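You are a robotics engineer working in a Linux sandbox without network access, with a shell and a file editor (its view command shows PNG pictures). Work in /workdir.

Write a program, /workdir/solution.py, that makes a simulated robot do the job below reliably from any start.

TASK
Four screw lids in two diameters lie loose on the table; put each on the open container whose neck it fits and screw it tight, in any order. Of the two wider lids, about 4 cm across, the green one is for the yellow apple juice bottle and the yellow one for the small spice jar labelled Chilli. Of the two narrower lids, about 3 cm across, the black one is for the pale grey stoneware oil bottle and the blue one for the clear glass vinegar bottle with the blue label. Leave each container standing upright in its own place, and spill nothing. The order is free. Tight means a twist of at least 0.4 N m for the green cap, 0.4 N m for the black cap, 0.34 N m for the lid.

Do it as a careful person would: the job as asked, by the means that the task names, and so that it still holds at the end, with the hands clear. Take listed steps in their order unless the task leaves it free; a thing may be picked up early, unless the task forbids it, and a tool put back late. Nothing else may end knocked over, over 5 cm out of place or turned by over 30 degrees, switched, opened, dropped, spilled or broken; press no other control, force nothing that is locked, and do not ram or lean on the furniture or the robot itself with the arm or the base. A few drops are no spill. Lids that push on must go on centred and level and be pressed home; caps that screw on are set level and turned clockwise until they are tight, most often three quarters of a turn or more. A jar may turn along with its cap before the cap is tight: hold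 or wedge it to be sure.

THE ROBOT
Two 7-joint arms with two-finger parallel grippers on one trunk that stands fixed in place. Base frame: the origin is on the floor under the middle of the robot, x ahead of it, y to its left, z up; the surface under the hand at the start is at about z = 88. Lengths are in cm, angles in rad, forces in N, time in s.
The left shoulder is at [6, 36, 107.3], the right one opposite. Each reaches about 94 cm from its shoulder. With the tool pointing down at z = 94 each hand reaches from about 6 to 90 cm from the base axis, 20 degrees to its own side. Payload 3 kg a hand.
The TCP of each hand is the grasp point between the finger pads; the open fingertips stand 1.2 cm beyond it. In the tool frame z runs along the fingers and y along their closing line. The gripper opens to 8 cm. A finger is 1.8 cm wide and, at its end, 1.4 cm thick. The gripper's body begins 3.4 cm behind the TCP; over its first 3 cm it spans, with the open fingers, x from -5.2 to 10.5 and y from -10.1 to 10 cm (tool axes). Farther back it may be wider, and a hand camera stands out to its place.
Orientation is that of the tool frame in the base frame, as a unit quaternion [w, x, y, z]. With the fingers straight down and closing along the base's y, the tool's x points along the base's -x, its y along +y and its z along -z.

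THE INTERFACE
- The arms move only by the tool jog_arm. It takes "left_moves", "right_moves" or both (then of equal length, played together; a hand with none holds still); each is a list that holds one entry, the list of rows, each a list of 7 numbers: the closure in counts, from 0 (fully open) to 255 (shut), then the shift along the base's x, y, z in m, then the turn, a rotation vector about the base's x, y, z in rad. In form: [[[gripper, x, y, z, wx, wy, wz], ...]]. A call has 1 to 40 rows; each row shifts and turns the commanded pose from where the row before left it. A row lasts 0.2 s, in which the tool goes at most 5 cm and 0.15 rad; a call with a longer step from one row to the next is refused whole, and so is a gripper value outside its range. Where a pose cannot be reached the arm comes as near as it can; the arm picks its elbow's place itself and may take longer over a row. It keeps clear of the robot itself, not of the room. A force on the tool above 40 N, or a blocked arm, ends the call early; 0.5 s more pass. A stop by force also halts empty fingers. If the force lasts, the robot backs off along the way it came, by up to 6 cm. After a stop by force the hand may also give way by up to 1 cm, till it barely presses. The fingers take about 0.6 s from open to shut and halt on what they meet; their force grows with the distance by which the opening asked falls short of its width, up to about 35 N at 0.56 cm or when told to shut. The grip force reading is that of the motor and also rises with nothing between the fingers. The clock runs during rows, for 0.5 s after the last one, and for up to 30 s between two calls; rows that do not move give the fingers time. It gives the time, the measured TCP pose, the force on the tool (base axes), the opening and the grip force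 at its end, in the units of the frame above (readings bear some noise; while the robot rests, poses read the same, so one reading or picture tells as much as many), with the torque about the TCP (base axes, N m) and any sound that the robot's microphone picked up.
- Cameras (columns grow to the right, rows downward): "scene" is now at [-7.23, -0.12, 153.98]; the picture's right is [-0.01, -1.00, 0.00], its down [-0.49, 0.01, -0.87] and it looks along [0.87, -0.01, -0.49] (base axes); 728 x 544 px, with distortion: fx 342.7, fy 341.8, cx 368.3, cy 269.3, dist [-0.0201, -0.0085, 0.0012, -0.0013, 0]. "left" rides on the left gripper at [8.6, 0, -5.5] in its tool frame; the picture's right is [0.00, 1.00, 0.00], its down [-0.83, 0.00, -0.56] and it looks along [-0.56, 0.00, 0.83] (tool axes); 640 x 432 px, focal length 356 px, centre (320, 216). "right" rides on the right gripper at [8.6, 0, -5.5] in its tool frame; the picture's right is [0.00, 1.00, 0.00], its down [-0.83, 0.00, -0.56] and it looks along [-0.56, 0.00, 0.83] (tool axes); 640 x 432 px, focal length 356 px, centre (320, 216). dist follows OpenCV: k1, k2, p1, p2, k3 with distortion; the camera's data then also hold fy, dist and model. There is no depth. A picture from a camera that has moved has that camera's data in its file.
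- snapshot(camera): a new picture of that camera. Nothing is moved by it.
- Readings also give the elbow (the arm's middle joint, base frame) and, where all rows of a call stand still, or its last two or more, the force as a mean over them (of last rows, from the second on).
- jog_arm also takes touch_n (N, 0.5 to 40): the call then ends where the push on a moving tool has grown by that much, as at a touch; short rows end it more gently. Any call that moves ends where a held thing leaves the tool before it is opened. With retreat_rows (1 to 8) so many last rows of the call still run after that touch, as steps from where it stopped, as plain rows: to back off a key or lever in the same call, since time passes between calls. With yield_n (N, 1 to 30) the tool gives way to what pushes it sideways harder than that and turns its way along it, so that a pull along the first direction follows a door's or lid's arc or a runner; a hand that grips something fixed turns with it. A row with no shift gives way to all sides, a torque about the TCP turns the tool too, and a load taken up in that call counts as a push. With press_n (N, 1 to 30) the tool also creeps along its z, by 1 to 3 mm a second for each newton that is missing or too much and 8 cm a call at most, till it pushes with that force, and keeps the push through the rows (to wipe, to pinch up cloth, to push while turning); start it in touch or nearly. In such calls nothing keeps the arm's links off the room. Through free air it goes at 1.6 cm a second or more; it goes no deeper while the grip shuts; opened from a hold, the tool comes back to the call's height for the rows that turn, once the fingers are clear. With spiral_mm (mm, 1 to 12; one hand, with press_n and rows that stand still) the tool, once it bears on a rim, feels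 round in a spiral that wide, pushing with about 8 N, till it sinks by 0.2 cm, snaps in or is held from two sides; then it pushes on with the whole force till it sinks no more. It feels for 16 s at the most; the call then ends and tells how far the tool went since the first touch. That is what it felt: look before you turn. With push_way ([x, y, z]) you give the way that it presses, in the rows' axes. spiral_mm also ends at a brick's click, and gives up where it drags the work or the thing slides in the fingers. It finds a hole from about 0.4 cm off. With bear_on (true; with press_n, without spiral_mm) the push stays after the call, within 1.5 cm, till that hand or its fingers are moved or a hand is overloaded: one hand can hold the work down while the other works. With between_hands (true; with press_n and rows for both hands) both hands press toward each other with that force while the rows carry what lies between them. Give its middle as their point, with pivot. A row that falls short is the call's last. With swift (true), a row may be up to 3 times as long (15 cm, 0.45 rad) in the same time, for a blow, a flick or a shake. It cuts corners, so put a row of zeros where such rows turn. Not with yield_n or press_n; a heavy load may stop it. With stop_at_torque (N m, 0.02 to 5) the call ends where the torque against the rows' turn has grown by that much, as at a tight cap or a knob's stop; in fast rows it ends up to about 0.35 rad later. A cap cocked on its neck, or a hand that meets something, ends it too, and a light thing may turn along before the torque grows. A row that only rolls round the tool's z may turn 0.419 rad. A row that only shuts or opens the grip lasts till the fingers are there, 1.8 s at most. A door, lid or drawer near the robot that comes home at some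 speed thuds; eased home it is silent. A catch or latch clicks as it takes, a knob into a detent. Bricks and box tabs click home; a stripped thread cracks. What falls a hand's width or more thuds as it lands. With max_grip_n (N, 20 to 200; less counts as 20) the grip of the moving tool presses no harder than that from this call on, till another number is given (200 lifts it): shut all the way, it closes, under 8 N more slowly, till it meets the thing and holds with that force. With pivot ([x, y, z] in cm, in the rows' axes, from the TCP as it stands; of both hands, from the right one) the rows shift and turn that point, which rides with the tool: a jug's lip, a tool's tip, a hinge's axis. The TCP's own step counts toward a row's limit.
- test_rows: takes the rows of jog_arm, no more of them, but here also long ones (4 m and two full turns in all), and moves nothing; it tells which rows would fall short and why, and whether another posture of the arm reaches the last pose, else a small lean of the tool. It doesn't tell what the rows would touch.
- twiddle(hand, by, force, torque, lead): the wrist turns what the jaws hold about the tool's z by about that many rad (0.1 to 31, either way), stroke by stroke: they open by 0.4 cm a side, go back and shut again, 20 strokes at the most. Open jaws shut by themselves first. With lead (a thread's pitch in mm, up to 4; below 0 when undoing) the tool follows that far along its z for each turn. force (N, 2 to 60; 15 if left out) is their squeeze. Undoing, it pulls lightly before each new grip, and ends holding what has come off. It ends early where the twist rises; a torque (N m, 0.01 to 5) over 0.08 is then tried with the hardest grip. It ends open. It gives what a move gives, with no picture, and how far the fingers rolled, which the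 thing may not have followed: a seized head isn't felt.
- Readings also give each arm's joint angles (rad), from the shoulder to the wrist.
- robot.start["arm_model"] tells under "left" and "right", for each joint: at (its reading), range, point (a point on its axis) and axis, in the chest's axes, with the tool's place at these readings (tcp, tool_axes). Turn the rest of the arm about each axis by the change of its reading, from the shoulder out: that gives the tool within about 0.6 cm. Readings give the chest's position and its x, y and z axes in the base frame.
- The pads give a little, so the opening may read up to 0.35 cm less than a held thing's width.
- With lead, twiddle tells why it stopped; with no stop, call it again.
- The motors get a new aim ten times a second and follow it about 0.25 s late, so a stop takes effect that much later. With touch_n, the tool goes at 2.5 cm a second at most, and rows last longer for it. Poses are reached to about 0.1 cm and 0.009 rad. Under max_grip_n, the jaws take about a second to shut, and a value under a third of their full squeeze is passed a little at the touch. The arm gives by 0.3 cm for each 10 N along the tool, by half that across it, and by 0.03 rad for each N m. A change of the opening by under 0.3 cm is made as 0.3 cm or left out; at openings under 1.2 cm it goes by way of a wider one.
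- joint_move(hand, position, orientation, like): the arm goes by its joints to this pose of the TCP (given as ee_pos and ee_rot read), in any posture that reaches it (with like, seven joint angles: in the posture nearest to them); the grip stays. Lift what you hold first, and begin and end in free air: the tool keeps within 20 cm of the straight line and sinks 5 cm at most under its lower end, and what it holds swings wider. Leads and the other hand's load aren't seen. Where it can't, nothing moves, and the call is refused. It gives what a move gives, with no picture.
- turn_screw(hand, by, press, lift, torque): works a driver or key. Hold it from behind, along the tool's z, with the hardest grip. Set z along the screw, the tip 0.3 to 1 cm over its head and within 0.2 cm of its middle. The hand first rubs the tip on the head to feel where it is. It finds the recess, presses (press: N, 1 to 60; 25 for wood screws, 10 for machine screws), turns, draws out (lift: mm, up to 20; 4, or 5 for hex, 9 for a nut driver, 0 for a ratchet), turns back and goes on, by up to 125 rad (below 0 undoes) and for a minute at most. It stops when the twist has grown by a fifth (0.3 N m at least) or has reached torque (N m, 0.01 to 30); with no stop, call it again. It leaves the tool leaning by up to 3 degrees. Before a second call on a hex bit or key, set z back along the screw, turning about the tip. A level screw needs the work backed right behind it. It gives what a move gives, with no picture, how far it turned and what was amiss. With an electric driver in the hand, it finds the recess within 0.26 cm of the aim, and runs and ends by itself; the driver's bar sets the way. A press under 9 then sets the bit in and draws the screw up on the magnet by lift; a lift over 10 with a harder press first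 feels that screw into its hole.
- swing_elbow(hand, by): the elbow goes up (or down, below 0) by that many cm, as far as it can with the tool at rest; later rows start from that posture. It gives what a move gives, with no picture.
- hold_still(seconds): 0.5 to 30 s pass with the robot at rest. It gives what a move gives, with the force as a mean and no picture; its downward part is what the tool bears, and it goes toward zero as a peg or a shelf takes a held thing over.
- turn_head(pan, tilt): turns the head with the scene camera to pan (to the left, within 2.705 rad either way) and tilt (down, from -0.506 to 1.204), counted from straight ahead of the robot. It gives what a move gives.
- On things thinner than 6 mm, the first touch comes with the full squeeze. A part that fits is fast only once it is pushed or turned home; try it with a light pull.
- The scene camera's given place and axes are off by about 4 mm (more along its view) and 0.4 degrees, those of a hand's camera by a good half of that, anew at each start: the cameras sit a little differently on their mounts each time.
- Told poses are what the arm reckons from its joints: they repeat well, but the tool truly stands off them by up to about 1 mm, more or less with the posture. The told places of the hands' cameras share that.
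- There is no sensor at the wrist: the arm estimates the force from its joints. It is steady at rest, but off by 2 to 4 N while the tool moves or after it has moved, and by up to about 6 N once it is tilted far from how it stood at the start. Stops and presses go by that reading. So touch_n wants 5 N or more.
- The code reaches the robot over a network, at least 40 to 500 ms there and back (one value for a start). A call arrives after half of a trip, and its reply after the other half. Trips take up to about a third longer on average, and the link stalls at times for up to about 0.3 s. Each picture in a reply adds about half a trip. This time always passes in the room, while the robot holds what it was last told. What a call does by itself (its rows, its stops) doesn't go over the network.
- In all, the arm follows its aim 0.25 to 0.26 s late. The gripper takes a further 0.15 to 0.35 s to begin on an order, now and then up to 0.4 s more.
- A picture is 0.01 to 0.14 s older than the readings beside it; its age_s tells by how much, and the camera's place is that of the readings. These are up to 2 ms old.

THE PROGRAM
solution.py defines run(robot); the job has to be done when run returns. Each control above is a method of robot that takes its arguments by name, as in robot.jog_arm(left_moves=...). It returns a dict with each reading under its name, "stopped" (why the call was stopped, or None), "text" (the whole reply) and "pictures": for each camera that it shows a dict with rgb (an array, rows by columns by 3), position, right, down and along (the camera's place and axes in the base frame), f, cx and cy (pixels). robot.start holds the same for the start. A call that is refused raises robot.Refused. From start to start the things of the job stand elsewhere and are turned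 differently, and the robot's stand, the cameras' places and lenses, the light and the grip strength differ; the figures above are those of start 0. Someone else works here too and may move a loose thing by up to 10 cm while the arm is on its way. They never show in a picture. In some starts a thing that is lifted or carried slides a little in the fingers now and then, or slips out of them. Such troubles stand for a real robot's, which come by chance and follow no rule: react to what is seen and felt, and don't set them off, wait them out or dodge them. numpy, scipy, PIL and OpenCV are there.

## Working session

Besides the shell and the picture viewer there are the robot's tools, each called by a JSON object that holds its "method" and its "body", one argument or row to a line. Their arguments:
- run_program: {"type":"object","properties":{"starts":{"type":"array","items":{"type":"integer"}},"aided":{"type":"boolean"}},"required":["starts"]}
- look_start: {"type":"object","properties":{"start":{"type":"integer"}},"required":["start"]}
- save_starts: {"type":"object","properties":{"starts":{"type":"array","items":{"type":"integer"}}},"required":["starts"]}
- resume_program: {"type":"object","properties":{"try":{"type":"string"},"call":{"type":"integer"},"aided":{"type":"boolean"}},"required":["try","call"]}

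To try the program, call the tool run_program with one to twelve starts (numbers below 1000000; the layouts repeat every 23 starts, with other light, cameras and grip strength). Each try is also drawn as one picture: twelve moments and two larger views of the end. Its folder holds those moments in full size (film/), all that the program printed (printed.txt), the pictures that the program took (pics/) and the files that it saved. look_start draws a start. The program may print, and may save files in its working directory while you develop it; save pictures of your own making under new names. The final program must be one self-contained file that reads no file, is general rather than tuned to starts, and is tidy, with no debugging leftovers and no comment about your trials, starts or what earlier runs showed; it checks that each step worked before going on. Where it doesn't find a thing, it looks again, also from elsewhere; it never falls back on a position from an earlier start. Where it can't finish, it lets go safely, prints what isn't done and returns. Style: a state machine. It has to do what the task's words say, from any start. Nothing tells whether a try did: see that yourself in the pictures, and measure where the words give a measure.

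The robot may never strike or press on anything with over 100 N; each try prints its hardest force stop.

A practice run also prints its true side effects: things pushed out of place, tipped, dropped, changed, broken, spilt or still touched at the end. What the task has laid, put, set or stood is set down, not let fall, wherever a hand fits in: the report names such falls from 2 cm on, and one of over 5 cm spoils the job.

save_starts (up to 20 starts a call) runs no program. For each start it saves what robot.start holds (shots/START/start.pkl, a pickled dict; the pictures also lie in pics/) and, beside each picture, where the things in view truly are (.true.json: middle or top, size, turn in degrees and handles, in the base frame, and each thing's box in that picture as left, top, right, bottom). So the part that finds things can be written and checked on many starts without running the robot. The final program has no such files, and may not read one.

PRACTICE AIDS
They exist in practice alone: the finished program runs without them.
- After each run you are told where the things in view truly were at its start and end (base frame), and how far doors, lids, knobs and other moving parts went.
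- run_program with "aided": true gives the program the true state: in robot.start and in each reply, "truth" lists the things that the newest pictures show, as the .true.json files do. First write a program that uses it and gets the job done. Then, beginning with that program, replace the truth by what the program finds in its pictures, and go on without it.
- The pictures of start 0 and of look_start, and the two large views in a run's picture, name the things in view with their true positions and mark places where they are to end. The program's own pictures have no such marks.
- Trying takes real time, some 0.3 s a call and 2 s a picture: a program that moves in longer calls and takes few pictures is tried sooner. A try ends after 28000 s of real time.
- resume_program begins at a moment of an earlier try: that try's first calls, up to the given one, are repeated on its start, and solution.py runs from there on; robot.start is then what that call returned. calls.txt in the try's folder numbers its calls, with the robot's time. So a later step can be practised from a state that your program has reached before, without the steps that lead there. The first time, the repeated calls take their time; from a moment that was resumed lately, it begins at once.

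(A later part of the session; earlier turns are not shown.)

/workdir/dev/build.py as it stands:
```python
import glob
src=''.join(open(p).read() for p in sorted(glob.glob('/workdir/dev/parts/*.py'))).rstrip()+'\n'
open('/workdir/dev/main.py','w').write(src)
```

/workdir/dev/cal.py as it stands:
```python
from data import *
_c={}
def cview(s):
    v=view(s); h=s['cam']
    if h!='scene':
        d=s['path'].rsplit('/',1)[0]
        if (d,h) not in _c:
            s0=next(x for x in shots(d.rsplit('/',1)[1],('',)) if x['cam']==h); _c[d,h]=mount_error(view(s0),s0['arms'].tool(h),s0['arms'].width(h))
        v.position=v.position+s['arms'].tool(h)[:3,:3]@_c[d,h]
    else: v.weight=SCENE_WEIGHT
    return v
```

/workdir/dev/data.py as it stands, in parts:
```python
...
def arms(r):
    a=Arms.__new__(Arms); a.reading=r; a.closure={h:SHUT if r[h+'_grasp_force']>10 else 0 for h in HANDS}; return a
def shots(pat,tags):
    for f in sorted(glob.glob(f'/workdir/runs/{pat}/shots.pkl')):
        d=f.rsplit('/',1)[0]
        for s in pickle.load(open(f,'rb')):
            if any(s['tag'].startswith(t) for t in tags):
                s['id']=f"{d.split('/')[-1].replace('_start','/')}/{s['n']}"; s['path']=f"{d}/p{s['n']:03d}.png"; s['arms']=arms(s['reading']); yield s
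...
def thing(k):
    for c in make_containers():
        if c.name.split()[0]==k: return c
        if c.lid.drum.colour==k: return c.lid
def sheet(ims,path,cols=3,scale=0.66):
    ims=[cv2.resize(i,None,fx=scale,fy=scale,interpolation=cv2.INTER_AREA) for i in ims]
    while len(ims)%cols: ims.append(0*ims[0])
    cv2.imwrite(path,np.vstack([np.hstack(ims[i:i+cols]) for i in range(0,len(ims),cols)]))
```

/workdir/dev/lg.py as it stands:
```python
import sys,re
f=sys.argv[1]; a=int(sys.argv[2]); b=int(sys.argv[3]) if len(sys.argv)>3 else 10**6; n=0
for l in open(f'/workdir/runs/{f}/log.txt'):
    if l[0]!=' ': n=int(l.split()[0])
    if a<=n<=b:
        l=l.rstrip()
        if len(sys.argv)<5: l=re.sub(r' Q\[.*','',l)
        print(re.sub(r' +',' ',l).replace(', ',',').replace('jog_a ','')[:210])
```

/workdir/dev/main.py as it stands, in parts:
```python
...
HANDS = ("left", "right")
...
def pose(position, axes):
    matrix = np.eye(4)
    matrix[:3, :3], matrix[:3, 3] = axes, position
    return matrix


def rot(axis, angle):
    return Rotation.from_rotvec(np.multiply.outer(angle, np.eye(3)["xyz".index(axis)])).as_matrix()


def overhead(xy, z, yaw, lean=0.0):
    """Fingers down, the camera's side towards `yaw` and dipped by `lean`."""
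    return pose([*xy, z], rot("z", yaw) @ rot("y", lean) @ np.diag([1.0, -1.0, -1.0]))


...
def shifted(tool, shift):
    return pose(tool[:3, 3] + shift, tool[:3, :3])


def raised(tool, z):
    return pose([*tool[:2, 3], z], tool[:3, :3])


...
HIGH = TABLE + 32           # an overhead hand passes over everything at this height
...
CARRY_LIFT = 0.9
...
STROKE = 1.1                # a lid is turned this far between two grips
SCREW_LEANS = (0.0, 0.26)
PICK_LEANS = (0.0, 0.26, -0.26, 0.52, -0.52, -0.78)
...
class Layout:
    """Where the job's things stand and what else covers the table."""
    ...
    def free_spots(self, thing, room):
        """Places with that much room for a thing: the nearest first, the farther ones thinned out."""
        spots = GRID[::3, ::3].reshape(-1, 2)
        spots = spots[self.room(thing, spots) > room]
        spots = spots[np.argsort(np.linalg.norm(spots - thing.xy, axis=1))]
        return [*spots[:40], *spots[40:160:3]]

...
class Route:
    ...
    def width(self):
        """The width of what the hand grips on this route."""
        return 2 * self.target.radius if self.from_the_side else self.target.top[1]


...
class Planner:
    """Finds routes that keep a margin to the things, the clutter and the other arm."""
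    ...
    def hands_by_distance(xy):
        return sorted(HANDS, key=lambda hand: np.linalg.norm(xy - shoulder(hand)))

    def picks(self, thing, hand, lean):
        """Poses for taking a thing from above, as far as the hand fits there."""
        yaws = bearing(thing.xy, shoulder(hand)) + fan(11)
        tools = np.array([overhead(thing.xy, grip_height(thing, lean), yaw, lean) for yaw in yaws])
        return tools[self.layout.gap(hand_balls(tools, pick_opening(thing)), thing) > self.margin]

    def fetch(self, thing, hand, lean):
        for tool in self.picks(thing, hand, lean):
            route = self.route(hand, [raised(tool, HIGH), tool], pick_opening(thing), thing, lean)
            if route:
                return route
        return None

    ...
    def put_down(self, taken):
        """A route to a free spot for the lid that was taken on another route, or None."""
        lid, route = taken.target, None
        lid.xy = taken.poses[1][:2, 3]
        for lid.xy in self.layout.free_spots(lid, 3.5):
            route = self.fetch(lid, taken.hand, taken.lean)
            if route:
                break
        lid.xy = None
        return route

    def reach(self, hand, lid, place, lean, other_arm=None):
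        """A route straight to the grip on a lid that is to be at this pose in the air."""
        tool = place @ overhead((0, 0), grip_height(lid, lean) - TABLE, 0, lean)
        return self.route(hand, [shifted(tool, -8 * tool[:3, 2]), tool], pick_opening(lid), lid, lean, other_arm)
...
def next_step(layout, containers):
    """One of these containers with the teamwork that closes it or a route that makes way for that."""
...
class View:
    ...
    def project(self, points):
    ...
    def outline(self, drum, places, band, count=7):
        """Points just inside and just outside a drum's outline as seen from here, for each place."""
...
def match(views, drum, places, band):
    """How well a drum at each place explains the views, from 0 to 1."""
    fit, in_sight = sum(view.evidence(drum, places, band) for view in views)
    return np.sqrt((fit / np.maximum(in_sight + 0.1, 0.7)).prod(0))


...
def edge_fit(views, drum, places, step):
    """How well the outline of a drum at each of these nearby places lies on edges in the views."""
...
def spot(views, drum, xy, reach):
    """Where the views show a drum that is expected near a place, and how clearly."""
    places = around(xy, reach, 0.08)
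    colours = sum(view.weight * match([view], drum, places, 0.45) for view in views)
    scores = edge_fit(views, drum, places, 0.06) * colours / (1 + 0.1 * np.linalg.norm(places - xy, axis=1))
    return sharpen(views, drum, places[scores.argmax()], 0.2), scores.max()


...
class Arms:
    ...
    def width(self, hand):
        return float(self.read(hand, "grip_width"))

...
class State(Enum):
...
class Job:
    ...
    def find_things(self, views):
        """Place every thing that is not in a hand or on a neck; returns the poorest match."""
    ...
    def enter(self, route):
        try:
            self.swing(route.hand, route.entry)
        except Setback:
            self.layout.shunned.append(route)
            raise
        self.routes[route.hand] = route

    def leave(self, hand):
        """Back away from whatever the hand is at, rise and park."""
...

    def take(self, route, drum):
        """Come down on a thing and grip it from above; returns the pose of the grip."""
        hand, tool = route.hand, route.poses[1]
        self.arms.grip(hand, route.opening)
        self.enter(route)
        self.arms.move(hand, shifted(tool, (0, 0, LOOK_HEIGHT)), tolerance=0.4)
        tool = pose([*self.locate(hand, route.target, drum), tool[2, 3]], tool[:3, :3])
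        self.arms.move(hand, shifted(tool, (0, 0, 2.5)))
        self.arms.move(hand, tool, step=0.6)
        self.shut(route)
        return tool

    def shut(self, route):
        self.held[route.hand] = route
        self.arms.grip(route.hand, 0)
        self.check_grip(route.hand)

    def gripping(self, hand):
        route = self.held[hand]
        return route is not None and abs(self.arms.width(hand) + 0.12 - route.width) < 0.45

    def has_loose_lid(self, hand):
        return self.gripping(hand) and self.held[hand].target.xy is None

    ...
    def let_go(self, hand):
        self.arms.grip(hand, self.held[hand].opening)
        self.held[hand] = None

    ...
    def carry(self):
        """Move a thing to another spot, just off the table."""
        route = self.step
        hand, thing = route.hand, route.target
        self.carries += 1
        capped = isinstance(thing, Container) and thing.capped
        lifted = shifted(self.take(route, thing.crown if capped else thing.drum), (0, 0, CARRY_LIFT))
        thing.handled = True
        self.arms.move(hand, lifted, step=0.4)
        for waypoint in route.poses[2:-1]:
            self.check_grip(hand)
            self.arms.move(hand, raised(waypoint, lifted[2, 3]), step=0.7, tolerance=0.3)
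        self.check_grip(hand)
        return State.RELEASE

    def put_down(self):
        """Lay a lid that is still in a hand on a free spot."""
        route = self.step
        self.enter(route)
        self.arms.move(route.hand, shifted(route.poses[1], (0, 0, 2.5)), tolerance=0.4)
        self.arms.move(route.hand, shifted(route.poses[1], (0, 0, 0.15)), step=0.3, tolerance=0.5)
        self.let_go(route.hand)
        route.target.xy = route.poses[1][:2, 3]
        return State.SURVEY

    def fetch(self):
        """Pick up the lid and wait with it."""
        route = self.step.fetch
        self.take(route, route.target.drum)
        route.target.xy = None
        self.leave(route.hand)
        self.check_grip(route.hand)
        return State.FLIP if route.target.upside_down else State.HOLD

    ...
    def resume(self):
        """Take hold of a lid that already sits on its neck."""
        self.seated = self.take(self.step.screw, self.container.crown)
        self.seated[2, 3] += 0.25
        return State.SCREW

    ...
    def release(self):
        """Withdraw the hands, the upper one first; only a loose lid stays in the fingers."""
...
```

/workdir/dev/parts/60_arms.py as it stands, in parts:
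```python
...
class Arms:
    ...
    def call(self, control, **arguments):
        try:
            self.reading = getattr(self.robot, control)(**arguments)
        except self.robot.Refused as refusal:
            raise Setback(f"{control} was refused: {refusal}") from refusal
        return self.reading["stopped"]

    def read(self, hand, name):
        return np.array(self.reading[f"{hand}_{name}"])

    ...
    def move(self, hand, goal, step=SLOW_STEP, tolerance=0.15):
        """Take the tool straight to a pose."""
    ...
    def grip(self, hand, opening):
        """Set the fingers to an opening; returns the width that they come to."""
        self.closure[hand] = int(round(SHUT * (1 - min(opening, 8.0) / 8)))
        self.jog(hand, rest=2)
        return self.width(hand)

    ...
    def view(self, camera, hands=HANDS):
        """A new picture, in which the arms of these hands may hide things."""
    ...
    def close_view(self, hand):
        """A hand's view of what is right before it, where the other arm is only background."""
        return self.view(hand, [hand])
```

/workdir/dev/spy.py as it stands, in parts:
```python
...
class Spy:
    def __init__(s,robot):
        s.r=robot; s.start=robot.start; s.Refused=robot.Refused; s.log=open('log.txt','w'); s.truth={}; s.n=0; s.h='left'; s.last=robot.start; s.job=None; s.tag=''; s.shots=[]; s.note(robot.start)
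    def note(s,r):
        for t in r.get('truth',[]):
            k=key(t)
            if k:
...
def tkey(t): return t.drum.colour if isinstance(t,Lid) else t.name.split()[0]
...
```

{"method": "run_program", "body": {
  "starts": [100,101,103],
  "aided": true
}}

```text
start 100: the program ran to its end; ended at 155 s after 71 calls; force stops 0; side effects: none; picture: runs/023_start100/film.png
truly, at the start (base frame, cm): apple juice bottle middle [46.2, 46.2, 97.9], turned -85.0 degrees; stoneware oil bottle middle [61.2, 16.1, 98.6], turned 159.0 degrees; condiment bottle middle [60.8, -33.4, 99.6], turned -83.0 degrees; spice jar middle [56.3, -7.4, 93.0], turned -105.0 degrees; green cap middle [50.0, 30.0, 88.8], turned -90.0 degrees; lid middle [50.0, -13.0, 88.9], turned -90.0 degrees; lid middle [50.0, 1.0, 88.9], turned -90.0 degrees; black cap middle [50.0, 15.0, 88.8], turned -90.0 degrees
truly, at the end (base frame, cm): apple juice bottle middle [46.2, 46.2, 97.9], turned -85.0 degrees; stoneware oil bottle middle [61.2, 16.1, 98.6], turned 159.0 degrees; condiment bottle middle [60.8, -33.4, 99.6], turned -83.0 degrees; spice jar middle [56.3, -7.4, 93.0], turned -105.0 degrees
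black lid None
green lid True
blue lid None
yellow lid None
black lid {'name': 'black cap', 'centre': [50.0, 15.0, 88.8], 'size': [3.2, 3.2, 1.6], 'yaw': -90.0, 'tilt': 0, 'foot_top_z': [88.0, 89.6]}
green lid {'name': 'green cap', 'centre': [47.9, 27.2, 88.8], 'size': [4.0, 4.0, 1.6], 'yaw': 18.0, 'tilt': 180, 'foot_top_z': [88.0, 89.6]}
blue lid {'name': 'lid', 'centre': [50.0, -13.0, 88.9], 'size': [3.2, 3.2, 1.8], 'yaw': -90.0, 'tilt': 0, 'foot_top_z': [88.0, 89.8]}
yellow lid {'name': 'lid', 'centre': [50.0, 1.0, 88.9], 'size': [3.9, 3.9, 1.8], 'yaw': -90.0, 'tilt': 0, 'foot_top_z': [88.0, 89.8]}
Not done: the black lid is not tight on the oil bottle.
Not done: the green lid is not tight on the apple juice bottle.
Not done: the blue lid is not tight on the vinegar bottle.
Not done: the yellow lid is not tight on the spice jar.

start 101: the program ran to its end; ended at 135 s after 67 calls; force stops 0; side effects: none; picture: runs/023_start101/film.png
truly, at the start (base frame, cm): apple juice bottle middle [39.8, 17.5, 97.9], turned -15.0 degrees; stoneware oil bottle middle [54.0, 28.2, 98.6], turned -48.0 degrees; condiment bottle middle [49.0, -35.0, 99.6], turned 77.0 degrees; spice jar middle [52.4, 15.8, 93.0], turned -157.0 degrees; lid middle [45.0, -18.0, 88.9], turned -90.0 degrees; lid middle [45.0, -4.0, 88.9], turned -90.0 degrees; red cherry middle [70.5, 39.3, 89.6], turned 160.0 degrees; red cherry middle [71.1, 36.7, 89.6], turned -149.0 degrees; red cherry middle [72.3, 41.3, 89.6], turned 110.0 degrees; red cherry middle [73.5, 38.4, 89.6], turned -100.0 degrees; red cherry middle [73.4, 35.4, 89.6], turned -90.0 degrees; green cap middle [45.0, 25.0, 88.8], turned -90.0 degrees; white cherry bowl middle [73.5, 38.5, 90.1],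 turned -90.0 degrees; red cherry middle [74.9, 41.0, 89.6], turned 55.0 degrees; red cherry middle [75.8, 36.6, 89.6], turned -41.0 degrees; red cherry middle [76.8, 39.3, 89.6], turned 11.0 degrees
truly, at the end (base frame, cm): apple juice bottle middle [39.8, 17.5, 97.9], turned -15.0 degrees; stoneware oil bottle middle [54.0, 28.2, 98.6], turned -48.0 degrees; condiment bottle middle [49.0, -35.0, 99.6], turned 77.0 degrees; spice jar middle [52.4, 15.8, 93.0], turned -157.0 degrees
black lid None
green lid None
blue lid True
yellow lid True
black lid {'name': 'black cap', 'centre': [45.0, 10.0, 88.8], 'size': [3.2, 3.2, 1.6], 'yaw': -90.0, 'tilt': 0, 'foot_top_z': [88.0, 89.6]}
green lid {'name': 'green cap', 'centre': [45.0, 25.0, 88.8], 'size': [4.0, 4.0, 1.6], 'yaw': -90.0, 'tilt': 0, 'foot_top_z': [88.0, 89.6]}
blue lid {'name': 'lid', 'centre': [44.8, -13.5, 88.9], 'size': [3.2, 3.2, 1.8], 'yaw': 105.0, 'tilt': 180, 'foot_top_z': [88.0, 89.8]}
yellow lid {'name': 'lid', 'centre': [42.1, -1.6, 88.9], 'size': [3.9, 3.9, 1.8], 'yaw': -159.0, 'tilt': 180, 'foot_top_z': [88.0, 89.8]}
Not done: the black lid is not tight on the oil bottle.
Not done: the green lid is not tight on the apple juice bottle.
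Not done: the blue lid is not tight on the vinegar bottle.
Not done: the yellow lid is not tight on the spice jar.

start 103: the program ran to its end; ended at 83 s after 43 calls; force stops 0; side effects: none; picture: runs/023_start103/film.png
truly, at the start (base frame, cm): apple juice bottle middle [44.3, 39.6, 97.9], turned 101.0 degrees; stoneware oil bottle middle [55.8, 17.3, 98.6], turned 137.0 degrees; condiment bottle middle [52.4, -3.6, 99.6], turned 10.0 degrees; spice jar middle [51.6, -22.1, 93.0], turned -49.0 degrees; lid middle [45.0, -13.0, 88.9], turned -90.0 degrees; lid middle [45.0, 1.0, 88.9], turned -90.0 degrees; green cap middle [45.0, 30.0, 88.8], turned -90.0 degrees; black cap middle [45.0, 15.0, 88.8], turned -90.0 degrees
truly, at the end (base frame, cm): apple juice bottle middle [44.3, 39.6, 97.9], turned 101.0 degrees; stoneware oil bottle middle [55.8, 17.3, 98.6], turned 137.0 degrees; condiment bottle middle [52.4, -3.6, 99.6], turned 10.0 degrees; spice jar middle [51.6, -22.1, 93.0], turned -49.0 degrees; green cap middle [45.0, 30.0, 88.8], turned -90.0 degrees
black lid None
green lid None
blue lid None
yellow lid None
black lid {'name': 'black cap', 'centre': [45.0, 15.0, 88.8], 'size': [3.2, 3.2, 1.6], 'yaw': -90.0, 'tilt': 0, 'foot_top_z': [88.0, 89.6]}
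green lid {'name': 'green cap', 'centre': [45.0, 30.0, 88.8], 'size': [4.0, 4.0, 1.6], 'yaw': -90.0, 'tilt': 0, 'foot_top_z': [88.0, 89.6]}
blue lid {'name': 'lid', 'centre': [45.0, -13.0, 88.9], 'size': [3.2, 3.2, 1.8], 'yaw': -90.0, 'tilt': 0, 'foot_top_z': [88.0, 89.8]}
yellow lid {'name': 'lid', 'centre': [45.0, 1.0, 88.9], 'size': [3.9, 3.9, 1.8], 'yaw': -90.0, 'tilt': 0, 'foot_top_z': [88.0, 89.8]}
Not done: the black lid is not tight on the oil bottle.
Not done: the green lid is not tight on the apple juice bottle.
Not done: the blue lid is not tight on the vinegar bottle.
Not done: the yellow lid is not tight on the spice jar.
```

```bash
cd /workdir/dev; cat > fault3.py <<'E'
exec(open('/workdir/dev/aided2_sol.py').read())
class Faulty(Watched):
    def refresh(self):
        self.arms.robot.tag='survey'; views=[self.arms.view(c) for c in ('scene',*HANDS)]
        self.find_things(views)
    def choose(self):
        rng=np.random.default_rng(1); out=[]; dead=set(); T=self.arms.robot.truth
        for i in range(24):
            c=self.container=self.layout.containers[i%4]; lid=c.lid
            if lid in dead or lid.xy is None: continue
            P=Planner(self.layout,0.9); r=next(filter(None,(P.fetch(lid,h,l) for l in (0,.26,-.26) for h in P.hands_by_distance(lid.xy))),None)
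            if not r: dead.add(lid); out.append('unreachable'); continue
            try:
                if 30<T[tkey(lid)]['tilt']<150:
                    self.arms.grip(r.hand,r.opening); self.enter(r); self.arms.move(r.hand,shifted(r.poses[1],(0,0,LOOK_HEIGHT)),tolerance=.4)
                    self.arms.robot.tag='edge:'+tkey(lid); self.arms.close_view(r.hand); self.leave(r.hand); dead.add(lid); continue
                self.arms.robot.tag='drop'; t=self.take(r,lid.drum); h=rng.uniform(14,28); a=rng.uniform(0.1,0.5)*rng.choice([-1,1]); p0=lid.xy.copy()
                self.arms.move(r.hand,shifted(t,(0,0,h)),step=1.5,tolerance=1)
                if h>22:
                    self.arms.jog(r.hand,turn=a*t[:3,1],rows=5)
                else: a=0
                self.let_go(r.hand); self.leave(r.hand); T.pop(tkey(lid)); self.refresh(); n=T.get(tkey(lid))
                out.append(f"{tkey(lid)[:3]} h{h:.0f} a{a:.1f} "+(f"t{n['tilt']} d{np.linalg.norm(n['centre'][:2]-p0):.0f} z{n['centre'][2]:.0f}{'' if lid.xy is not None and np.linalg.norm(lid.xy-n['centre'][:2])<1.5 else ' NOTFOUND'}" if n else 'gone'))
                if not n: dead.add(lid)
            except Setback as e: out.append(str(e)); self.release(); dead.add(lid)
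        print('; '.join(out))
        for c in self.layout.containers: c.tight=True
        return State.DONE
def run(robot): Faulty(Spy(robot)).run()
E
cp fault3.py ../solution.py
```

```text
(no output)
```

{"method": "run_program", "body": {
  "starts": [100,103],
  "aided": true
}}

```text
start 100: the program ran to its end; ended at 147 s after 73 calls; force stops 0; side effects: oil bottle/cap was dropped, not set down; spice chilli/cap was dropped, not set down; juice bottle/cap was dropped, not set down; vinegar/cap was dropped, not set down; picture: runs/024_start100/film.png
truly, at the start (base frame, cm): apple juice bottle middle [46.2, 46.2, 97.9], turned -85.0 degrees; stoneware oil bottle middle [61.2, 16.1, 98.6], turned 159.0 degrees; condiment bottle middle [60.8, -33.4, 99.6], turned -83.0 degrees; spice jar middle [56.3, -7.4, 93.0], turned -105.0 degrees; green cap middle [50.0, 30.0, 88.8], turned -90.0 degrees; lid middle [50.0, -13.0, 88.9], turned -90.0 degrees; lid middle [50.0, 1.0, 88.9], turned -90.0 degrees; black cap middle [50.0, 15.0, 88.8], turned -90.0 degrees
truly, at the end (base frame, cm): apple juice bottle middle [46.2, 46.2, 97.9], turned -85.0 degrees; stoneware oil bottle middle [61.2, 16.1, 98.6], turned 159.0 degrees; condiment bottle middle [60.8, -33.4, 99.6], turned -83.0 degrees; spice jar middle [56.3, -7.4, 93.0], turned -105.0 degrees
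bla h21 a0.0 gone; gre h27 a-0.2 gone; blu h20 a0.0 gone; yel h22 a0.0 gone

start 103: the program ran to its end; ended at 170 s after 90 calls; force stops 0; side effects: spice chilli/cap was dropped, not set down; juice bottle/cap was dropped, not set down; oil bottle/cap was dropped, not set down; vinegar/cap was dropped, not set down; picture: runs/024_start103/film.png
truly, at the start (base frame, cm): apple juice bottle middle [44.3, 39.6, 97.9], turned 101.0 degrees; stoneware oil bottle middle [55.8, 17.3, 98.6], turned 137.0 degrees; condiment bottle middle [52.4, -3.6, 99.6], turned 10.0 degrees; spice jar middle [51.6, -22.1, 93.0], turned -49.0 degrees; lid middle [45.0, -13.0, 88.9], turned -90.0 degrees; lid middle [45.0, 1.0, 88.9], turned -90.0 degrees; green cap middle [45.0, 30.0, 88.8], turned -90.0 degrees; black cap middle [45.0, 15.0, 88.8], turned -90.0 degrees
truly, at the end (base frame, cm): apple juice bottle middle [44.3, 39.6, 97.9], turned 101.0 degrees; stoneware oil bottle middle [55.8, 17.3, 98.6], turned 137.0 degrees; condiment bottle middle [52.4, -3.6, 99.6], turned 10.0 degrees; spice jar middle [51.6, -22.1, 93.0], turned -49.0 degrees
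bla h21 a0.0 gone; gre h27 a-0.2 t0 d1 z89; blu h20 a0.0 gone; yel h22 a0.0 gone; gre h25 a0.3 gone
```

```bash
cd /workdir/dev; python3 lg.py 024_start100 12 40 | cut -c1-170; cat col.py | head -20
```

```text
12 t24 drop l g89 n28 d[ -0.01 0.03 -23.91] w0.00 -> [49.85,14.87,95.94] F[0.5,0.3,0.6] T-0.05 w5.2/0.1 
13 snap left drop:black
14 t26 drop:black l g89 n6 d[ 0.16 0.13 -3.89] w-0.01 -> [50.01,15.02,92.04] F[1.4,-0.1,1.9] T-0.01 w5.2/0.2 
15 t28 drop:black l g89 n6 d[ 0. -0.02 -2.49] w0.00 -> [50.0,14.97,89.58] F[0.8,-0.6,0.4] T0.02 w5.2/0.1 
16 t30 drop:black l g255 n3 d[0. 0. 0.] w0.00 -> [50.0,14.97,89.59] F[0.8,-0.6,0.6] T0.03 w3.08/37.6 
17 t34 drop:black l g255 n16 d[ 0.01 0.03 21.13] w0.00 -> [49.99,15.0,110.69] F[-0.3,-0.8,0.4] T-0.21 w3.08/37.5 
 black [50.0,15.0,109.9] tilt 0 yaw -90.0
18 t35 drop:black l g89 n3 d[0. 0. 0.] w0.00 -> [50.0,15.01,110.7] F[-0.6,-0.4,1.0] T-0.22 w5.18/0.1 
 black [49.9,15.0,88.8] tilt 0 yaw -90.0
19 t38 drop:black l g89 n8 d[0. 0. 9.3] w0.00 -> [49.98,15.03,120.0] F[-0.2,1.5,-0.1] T-0.25 w5.18/0.1 
20 t40 drop:black joint l -> [45.18,28.12,127.48] F[0.2,-0.5,0.8] T0.11 w5.18/0.1 
21 t41 drop:black joint l -> [36.2,38.14,131.81] F[0.9,-1.3,1.7] T-0.1 w5.18/0.1 
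22 snap scene survey
23 snap left survey
24 snap right survey
25 t48 drop l g64 n3 d[0. 0. 0.] w0.00 -> [36.13,38.23,131.82] F[1.8,-0.6,1.5] T-0.15 w5.98/0.1 
26 t50 drop joint l -> [43.64,34.45,126.85] F[0.0,0.9,1.4] T-0.1 w5.98/0.1 
 black [49.9,15.0,88.8] tilt 0 yaw -90.0
27 t51 drop joint l -> [49.9,29.92,119.97] F[0.3,-0.1,0.9] T-0.13 w5.98/0.0 
28 t57 drop l g64 n28 d[ -0.01 -0.03 -23.92] w0.00 -> [49.9,29.91,96.0] F[1.3,-1.0,1.6] T0.08 w5.98/0.0 
29 snap left drop:green
30 t60 drop:green l g64 n6 d[ 0.1 0.11 -3.95] w-0.00 -> [49.97,29.98,92.04] F[-0.4,-0.9,1.3] T-0.15 w5.98/0.1 
31 t62 drop:green l g64 n6 d[ 0.03 0.04 -2.49] w0.00 -> [50.01,30.02,89.51] F[1.3,0.2,2.4] T-0.1 w5.98/0.1 
32 t64 drop:green l g255 n3 d[0. 0. 0.] w0.00 -> [50.01,30.02,89.52] F[1.3,0.1,2.3] T-0.1 w3.85/37.4 
33 t68 drop:green l g255 n20 d[-0.01 0. 27.31] w-0.00 -> [50.01,30.02,116.9] F[0.5,0.1,-0.5] T-0.21 w3.85/37.2 
 green [50.0,30.0,116.2] tilt 1 yaw -90.0
34 t70 drop:green l g255 n6 d[0. 0. 0.] w0.00 -> [50.03,30.06,116.88] F[0.8,0.3,1.5] T-0.13 w3.85/36.9 
 green [50.2,30.0,116.2] tilt 13 yaw -90.0
35 t72 drop:green l g64 n3 d[0. 0. 0.] w0.00 -> [50.03,30.06,116.89] F[0.7,0.3,1.6] T-0.12 w5.96/0.0 
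 green [51.1,30.0,88.8] tilt 0 yaw -84.0
36 t74 drop:green l g64 n4 d[0. 0. 3.11] w-0.00 -> [49.97,30.04,119.98] F[1.1,-1.5,0.8] T-0.02 w5.96/0.0 
37 t75 drop:green joint l -> [43.71,34.49,126.87] F[2.2,-0.5,-1.1] T0.02 w5.96/0.1 
38 t76 drop:green joint l -> [36.08,38.21,131.96] F[1.3,-0.5,-1.3] T-0.18 w5.96/0.1 
39 snap scene survey
40 snap left survey
import pickle,json,numpy as np,cv2,glob
def proj(c,P):
    d=np.array(P,float)-c['position']; z=d@c['along']; x=(d@c['right'])/z; y=(d@c['down'])/z
    if 'dist' in c:
        k1,k2,p1,p2,k3=c['dist']; r=x*x+y*y; g=1+k1*r+k2*r*r+k3*r**3
        x,y=x*g+2*p1*x*y+p2*(r+2*x*x),y*g+p1*(r+2*y*y)+2*p2*x*y
    return np.stack([c['cx']+c['f']*x,c['cy']+c.get('fy',c['f'])*y],-1)
def key(t):
    n=t['name']
    if n=='lid': return 'yellow' if t['size'][0]>3.5 else 'blue'
    return {'apple juice bottle':'apple','stoneware oil bottle':'oil','condiment bottle':'vinegar','spice jar':'spice','green cap':'green','black cap':'black'}.get(n)
if __name__=='__main__':
    lay={}
    for s in range(40):
        for c in ('scene','left','right'):
            for t in json.load(open(f'shots/{s}/pics/000_{c}.true.json'))['things']:
                if key(t): lay.setdefault(s%23,{})[key(t)]=t['centre'][:2]
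    for k,v in lay.items():
        g=[(v[n][0],v[n][1]-o) for n,o in (('green',20),('black',5),('yellow',-9),('blue',-23)) if n in v][0]
        for n,o in (('green',20),('black',5),('yellow',-9),('blue',-23)): v.setdefault(n,[g[0],g[1]+o])
```

View /workdir/runs/024_start100/film.png

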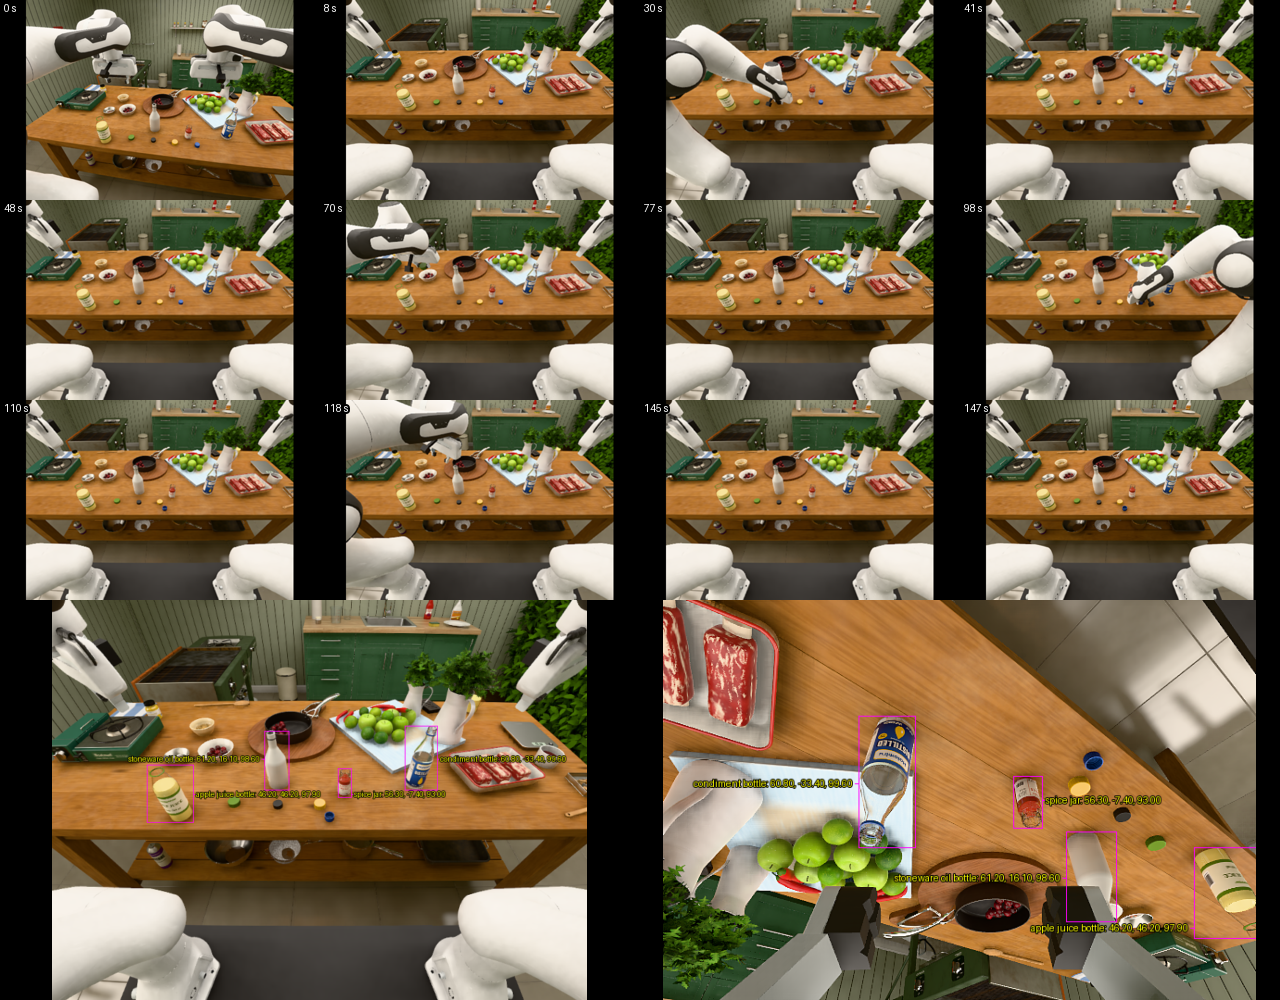

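```bash
cd /workdir/dev; python3 - <<'E'
s=open('fault3.py').read()
s=s.replace("self.let_go(r.hand); self.leave(r.hand); T.pop(tkey(lid)); self.refresh(); n=T.get(tkey(lid))","self.let_go(r.hand); T.pop(tkey(lid)); self.arms.call('hold_still',seconds=3); self.leave(r.hand); self.refresh(); n=T.get(tkey(lid))")
s=s.replace("                if not n: dead.add(lid)","                if not n: T[tkey(lid)]=dict(centre=[0,0,0],tilt=0); out.append(str(lid.xy))")
s=s.replace("if h>22:","if h>18:").replace("range(24)","range(32)")
open('fault3.py','w').write(s)
E
cp fault3.py ../solution.py
```

```text
(no output)
```

{"method": "run_program", "body": {
  "starts": [100,103],
  "aided": true
}}

```text
start 100: the program ran to its end; ended at 276 s after 129 calls; force stops 0; side effects: juice bottle/cap was dropped, not set down; vinegar/cap was dropped, not set down; oil bottle/cap was dropped, not set down; spice chilli/cap was dropped, not set down; picture: runs/025_start100/film.png
truly, at the start (base frame, cm): apple juice bottle middle [46.2, 46.2, 97.9], turned -85.0 degrees; stoneware oil bottle middle [61.2, 16.1, 98.6], turned 159.0 degrees; condiment bottle middle [60.8, -33.4, 99.6], turned -83.0 degrees; spice jar middle [56.3, -7.4, 93.0], turned -105.0 degrees; green cap middle [50.0, 30.0, 88.8], turned -90.0 degrees; lid middle [50.0, -13.0, 88.9], turned -90.0 degrees; lid middle [50.0, 1.0, 88.9], turned -90.0 degrees; black cap middle [50.0, 15.0, 88.8], turned -90.0 degrees
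truly, at the end (base frame, cm): apple juice bottle middle [46.2, 46.2, 97.9], turned -85.0 degrees; stoneware oil bottle middle [61.2, 16.1, 98.6], turned 159.0 degrees; condiment bottle middle [60.8, -33.4, 99.6], turned -83.0 degrees; spice jar middle [56.3, -7.4, 93.0], turned -105.0 degrees
bla h21 a-0.5 t0 d25 z89; gre h27 a-0.2 t0 d1 z89; blu h20 a-0.4 t180 d12 z89; yel h22 a-0.1 t180 d5 z89; unreachable; the left hand was stopped: stopped in row 8 (left hand): the held thing left the tool; the commanded pose is now the measured one; unreachable; yel h25 a-0.2 t180 d3 z89; yel h20 a-0.2 gone; None

start 103: the program ran to its end; ended at 618 s after 294 calls; force stops 0; side effects: vinegar/cap was dropped, not set down; spice chilli/cap was dropped, not set down; juice bottle/cap was dropped, not set down; oil bottle/cap was dropped, not set down; picture: runs/025_start103/film.png
truly, at the start (base frame, cm): apple juice bottle middle [44.3, 39.6, 97.9], turned 101.0 degrees; stoneware oil bottle middle [55.8, 17.3, 98.6], turned 137.0 degrees; condiment bottle middle [52.4, -3.6, 99.6], turned 10.0 degrees; spice jar middle [51.6, -22.1, 93.0], turned -49.0 degrees; lid middle [45.0, -13.0, 88.9], turned -90.0 degrees; lid middle [45.0, 1.0, 88.9], turned -90.0 degrees; green cap middle [45.0, 30.0, 88.8], turned -90.0 degrees; black cap middle [45.0, 15.0, 88.8], turned -90.0 degrees
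truly, at the end (base frame, cm): apple juice bottle middle [44.3, 39.6, 97.9], turned 101.0 degrees; stoneware oil bottle middle [55.8, 17.3, 98.6], turned 137.0 degrees; condiment bottle middle [52.4, -3.6, 99.6], turned 10.0 degrees; spice jar middle [51.6, -22.1, 93.0], turned -49.0 degrees
bla h21 a-0.5 t180 d34 z89; gre h27 a-0.2 t180 d6 z89; blu h20 a-0.4 t180 d7 z89; yel h22 a-0.1 t0 d1 z89; bla h25 a0.3 t180 d3 z89; gre h25 a-0.2 t180 d3 z89; unreachable; yel h20 a-0.2 t0 d4 z89; bla h17 a0.0 t180 d0 z89; gre h25 a-0.2 t0 d0 z89; unreachable; bla h28 a-0.5 t180 d1 z89; gre h24 a0.3 t180 d3 z89; bla h16 a0.0 t180 d0 z89; gre h21 a-0.1 t0 d4 z89; bla h25 a0.3 t180 d0 z89; unreachable; bla h27 a0.1 t180 d0 z89; bla h20 a0.1 t90 d3 z90
```

```bash
cd /workdir/dev; export OMP_NUM_THREADS=1 OPENBLAS_NUM_THREADS=1; cat > t36.py <<'E'
from cal import *
import time
ims=[]
for run in ('025_start100','025_start103'):
    S=list(shots(run,('survey',)))[-3:]; vs=[cview(s) for s in S]
    j=Job.__new__(Job); j.layout=Layout(); j.held=dict.fromkeys(HANDS)
    print(run,j.find_things(vs),j.layout.front)
    for c in j.layout.containers:
        print(c.name,c.xy,c.lid.xy,S[2]['truth'].get(c.lid.drum.colour,{}).get('centre'))
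        if c.lid.xy is not None:
            t=time.time(); _,st=next_step(j.layout,[c]); print('   ',type(st).__name__,getattr(st,'target',c).name,getattr(st,'lean',None),time.time()-t)
    ims.append(cv2.imread(S[0]['path'])[100:400])
cv2.imwrite('/workdir/out/a.png',cv2.resize(np.vstack(ims),None,fx=1.6,fy=1.6))
E
python3 t36.py
```

```text
025_start100 0.042651054 40.0
oil bottle [61.23 16.1 ] [72.91  4.12] [73.3, 4.7, 88.8]
    Route black lid -0.52 0.877861499786377
apple juice bottle [46.18 45.94] [49.36 30.45] [49.5, 30.6, 88.8]
    Teamwork apple juice bottle None 0.5907731056213379
vinegar bottle [ 60.59 -33.67] [55.86 -3.25] [56.0, -3.2, 88.9]
    Route spice jar 0.0 1.1926639080047607
spice jar [56.26 -7.51] None None
025_start103 0.52921534 36.0
oil bottle [55.63 17.39] [67.08 -6.25] [67.1, -6.1, 89.6]
    Teamwork oil bottle None 0.17310619354248047
apple juice bottle [44.23 39.73] [48.91 21.01] [49.3, 20.7, 88.8]
    Route green lid 0.52 1.3031737804412842
vinegar bottle [52.23 -3.2 ] [47.36 -6.34] [47.8, -6.8, 88.9]
    Route vinegar bottle 0.0 0.41799402236938477
spice jar [ 51.45 -21.68] [46.14 -2.82] [46.6, -3.1, 88.9]
    Route vinegar bottle 0.0 0.7978804111480713
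```

View /workdir/out/a.png

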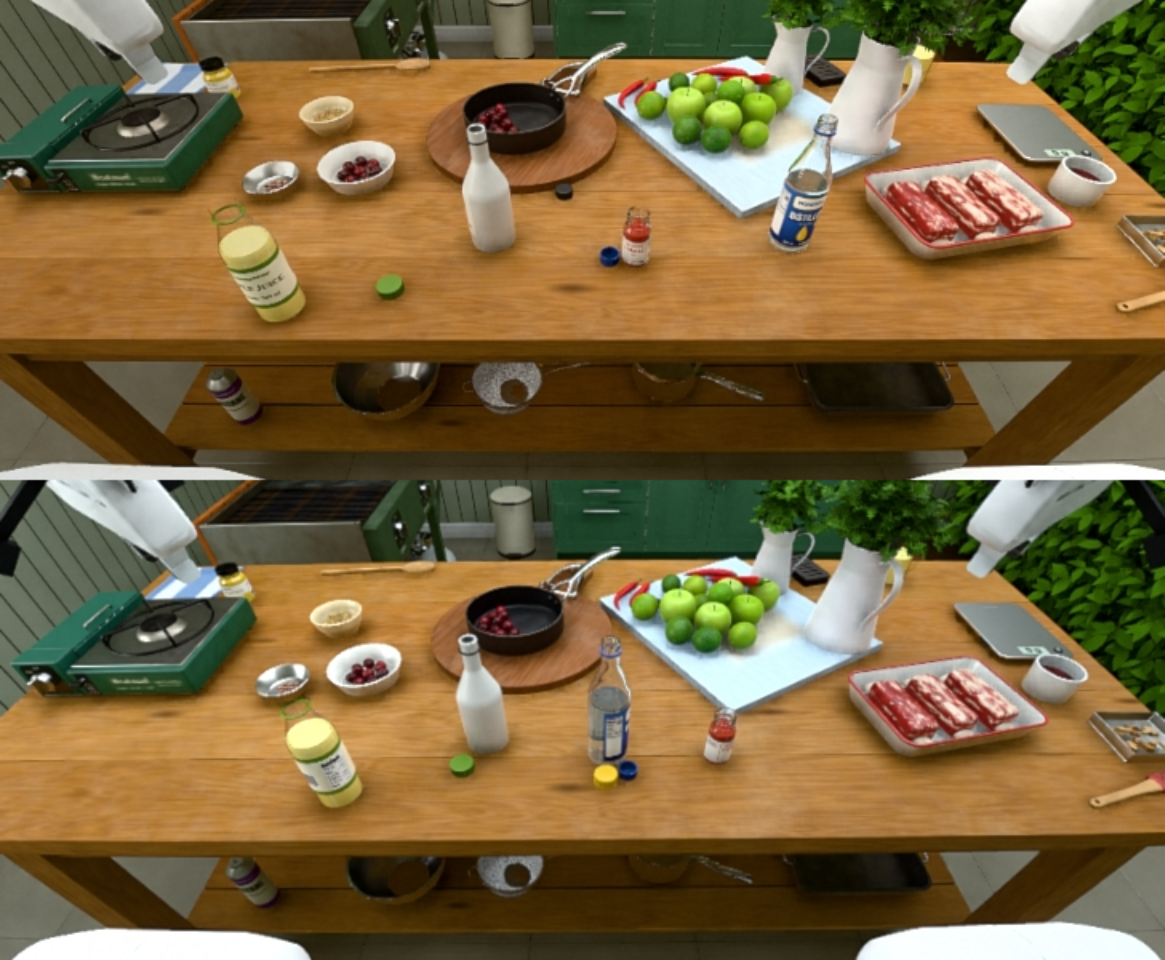

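```bash
cd /workdir/dev; python3 - <<'E'
s=open('spy.py').read()
s=s.replace("        s.r=robot; s.start=robot.start;","        start=robot.start\n        if 'left' not in start.get('pictures',{}) or 'right' not in start['pictures']:\n            start=dict(robot.hold_still(seconds=0.5)); start['pictures']={c:robot.snapshot(camera=c)['pictures'][c] for c in HANDS}\n        s.r=robot; s.start=start;").replace("s.last=robot.start;","s.last=start;")
open('spy.py','w').write(s)
E
cp aided2_sol.py ../solution.py; tail -2 ../runs/025_start103/calls.txt | cut -c1-200; tail -2 ../runs/025_start100/calls.txt | cut -c1-200
```

```text
293 617.6 s snapshot
294 617.9 s snapshot
128 275.1 s snapshot
129 275.4 s snapshot
```

{"method": "resume_program", "body": {
  "try": "runs/025_start103",
  "call": 294,
  "aided": true
}}

```text
start 103: the program ran to its end; ended at 1858 s after 563 calls; force stops 0; side effects: oil bottle/cap was dropped, not set down; vinegar/cap was dropped, not set down; spice chilli/cap was dropped, not set down; juice bottle/cap was dropped, not set down; picture: runs/026_start103/film.png
truly, at the start (base frame, cm): apple juice bottle middle [44.3, 39.6, 97.9], turned 101.0 degrees; stoneware oil bottle middle [55.8, 17.3, 98.6], turned 137.0 degrees; condiment bottle middle [52.4, -3.6, 99.6], turned 10.0 degrees; spice jar middle [51.6, -22.1, 93.0], turned -49.0 degrees; lid middle [45.0, -13.0, 88.9], turned -90.0 degrees; lid middle [45.0, 1.0, 88.9], turned -90.0 degrees; green cap middle [45.0, 30.0, 88.8], turned -90.0 degrees; black cap middle [45.0, 15.0, 88.8], turned -90.0 degrees
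truly, at the end (base frame, cm): apple juice bottle middle [44.4, 39.5, 97.9], turned 93.0 degrees; stoneware oil bottle middle [55.7, 17.3, 98.6], turned 137.0 degrees; condiment bottle middle [52.4, -3.1, 99.6], turned 9.0 degrees; spice jar middle [51.6, -22.3, 93.0], turned -58.0 degrees; green cap middle [44.4, 39.5, 107.4], turned 98.0 degrees; lid middle [51.6, -22.3, 97.5], turned -53.0 degrees; lid middle [52.4, -3.1, 110.7], turned -119.0 degrees
locate black lid right [0.86 0.57]
FETCH: the right hand does not have the black lid in its grip
locate black lid right [ 0.83 -0.19]
SEAT: the black lid has slid in the fingers
locate black lid right [0.11 0.93]
SEAT: the black lid has slid in the fingers
locate black lid right [-0.25  0.51]
locate black lid left [-0.35 -0.66]
aim oil [0.68 0.49 0.95] 90
SEAT: the black lid did not sink onto the neck
locate black lid left [ 0.11 -0.56]
aim oil [0.47 0.61 0.76] 90
SEAT: the black lid did not sink onto the neck
Not done: the black lid is not tight on the oil bottle.
```

```bash
cd /workdir/dev; export OMP_NUM_THREADS=1 OPENBLAS_NUM_THREADS=1; cat > t37.py <<'E'
from cal import *
ims=[]
for s in shots('026*',('fetch:black',)):
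    v=cview(s); t=s['truth']['black']; lid=thing('black'); xy,sc=spot([v],lid.drum,np.array(t['centre'][:2]),4); print(s['id'],t['tilt'],t['yaw'],xy-t['centre'][:2],sc,match([v],lid.drum,xy[None],.45),edge_fit([v],lid.drum,xy[None],.06))
    im=cv2.imread(s['path'])
    for p in v.project(next(v.outline(lid.drum,xy[None],0,15))[0]): cv2.circle(im,tuple(p.astype(int)),1,(0,255,0),-1)
    ims.append(im[60:360,170:470])
sheet(ims,'/workdir/out/a.png',3,1)
E
python3 t37.py
```

```text
026/103/21 90 -93.0 [0.85 0.56] 0.3398766751693222 [0.68] [0.57]
026/103/36 90 59.0 [ 0.81 -0.19] 0.34746049874060275 [0.64] [0.58]
026/103/81 90 153.0 [0.1  0.91] 0.35452564817016713 [0.6] [0.61]
026/103/224 90 152.0 [-0.35 -0.64] 0.4563625709578202 [0.75] [0.69]
026/103/273 90 -156.0 [ 0.11 -0.56] 0.40426228984482243 [0.76] [0.58]
```

View /workdir/out/a.png

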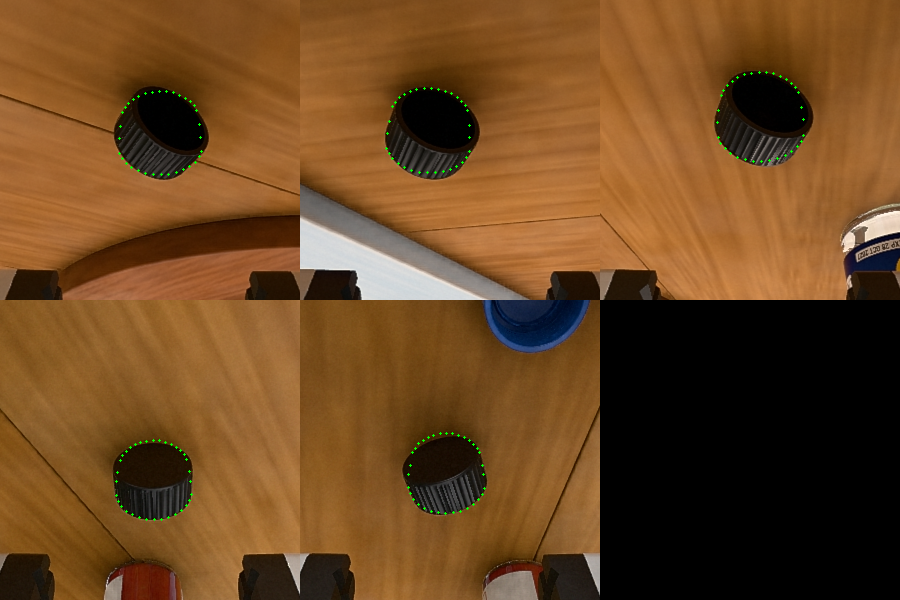

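```bash
cd /workdir/dev; export OMP_NUM_THREADS=1 OPENBLAS_NUM_THREADS=1; cat > ed.py <<'E'
def sub(f,a,b):
    f='/workdir/dev/parts/'+[x for x in __import__('os').listdir('/workdir/dev/parts') if x.startswith(str(f))][0]
    s=open(f).read(); assert s.count(a)==1,(f,a,s.count(a)); open(f,'w').write(s.replace(a,b))
E
python3 - <<'E'
from ed import sub
sub(40,'''        """A route to a free spot for the lid that was taken on another route, or None."""
        lid, route = taken.target, None
        lid.xy = taken.poses[1][:2, 3]
        for lid.xy in self.layout.free_spots(lid, 3.5):
            route = self.fetch(lid, taken.hand, taken.lean)
            if route:
                break
        lid.xy = None
        return route
''','''        """A route to a free spot for the lid that was taken on another route, or None.

        It ends tipped, so that even a lid that was taken standing on its edge settles on a face.
        """
        lid = replace(taken.target, xy=taken.poses[1][:2, 3])
        for lid.xy in self.layout.free_spots(lid, 4.5):
            for tool in self.picks(lid, taken.hand, taken.lean):
                tipped = shifted(tool, (0, 0, 0.85)) @ pose((0, 0, 0), rot("x", TIP) @ rot("y", TIP))
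                route = self.route(taken.hand, [raised(tipped, HIGH), tipped], taken.opening, taken.target)
                if route:
                    return route
        return None
''')
sub(40,'''SCREW_LEANS =''','''TIP = 0.27                  # a lid is laid down leaning by this much both ways
SCREW_LEANS =''')
sub(70,'''        self.arms.move(route.hand, shifted(route.poses[1], (0, 0, 0.15)), step=0.3, tolerance=0.5)''','''        self.arms.move(route.hand, route.poses[1], step=0.3, tolerance=0.5)''')
sub(70,'''    def take(self, route, drum):
        """Come down on a thing and grip it from above; returns the pose of the grip."""''','''    def come_down(self, route, drum):
        """Bring the open fingers round a thing from above; returns the pose of the grip."""''')
sub(70,'''        self.arms.move(hand, tool, step=0.6)
        self.shut(route)
        return tool''','''        self.arms.move(hand, tool, step=0.6)
        return tool''')
sub(70,'''        return self.gripping(hand) and self.held[hand].target.xy is None''','''        return self.held[hand].target.xy is None and self.arms.width(hand) > 1.0''')
sub(70,'''        lifted = shifted(self.take(route, thing.crown if capped else thing.drum), (0, 0, CARRY_LIFT))
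        thing.handled = True
''','''        lifted = shifted(self.come_down(route, thing.crown if capped else thing.drum), (0, 0, CARRY_LIFT))
        thing.handled = True
        self.shut(route)
''')
sub(70,'''        self.take(route, route.target.drum)
        route.target.xy = None
''','''        self.come_down(route, route.target.drum)
        route.target.xy = None
        self.shut(route)
''')
sub(70,'''        self.seated = self.take(self.step.screw, self.container.crown)
        self.seated[2, 3] += 0.25
''','''        self.seated = shifted(self.come_down(self.step.screw, self.container.crown), (0, 0, 0.25))
        self.shut(self.step.screw)
''')
E
python3 build.py; python3 -c "
from main import *
print(overhead((0,0),0,0,-.27).round(2)); print((overhead((0,0),0,0,0)@pose((0,0,0),rot('y',.27))).round(2))"; cp aided2_sol.py ../solution.py
```

```text
[[ 0.96  0.    0.27  0.  ]
 [ 0.   -1.    0.    0.  ]
 [ 0.27  0.   -0.96  0.  ]
 [ 0.    0.    0.    1.  ]]
[[ 0.96  0.    0.27  0.  ]
 [ 0.   -1.    0.    0.  ]
 [ 0.27  0.   -0.96  0.  ]
 [ 0.    0.    0.    1.  ]]
```

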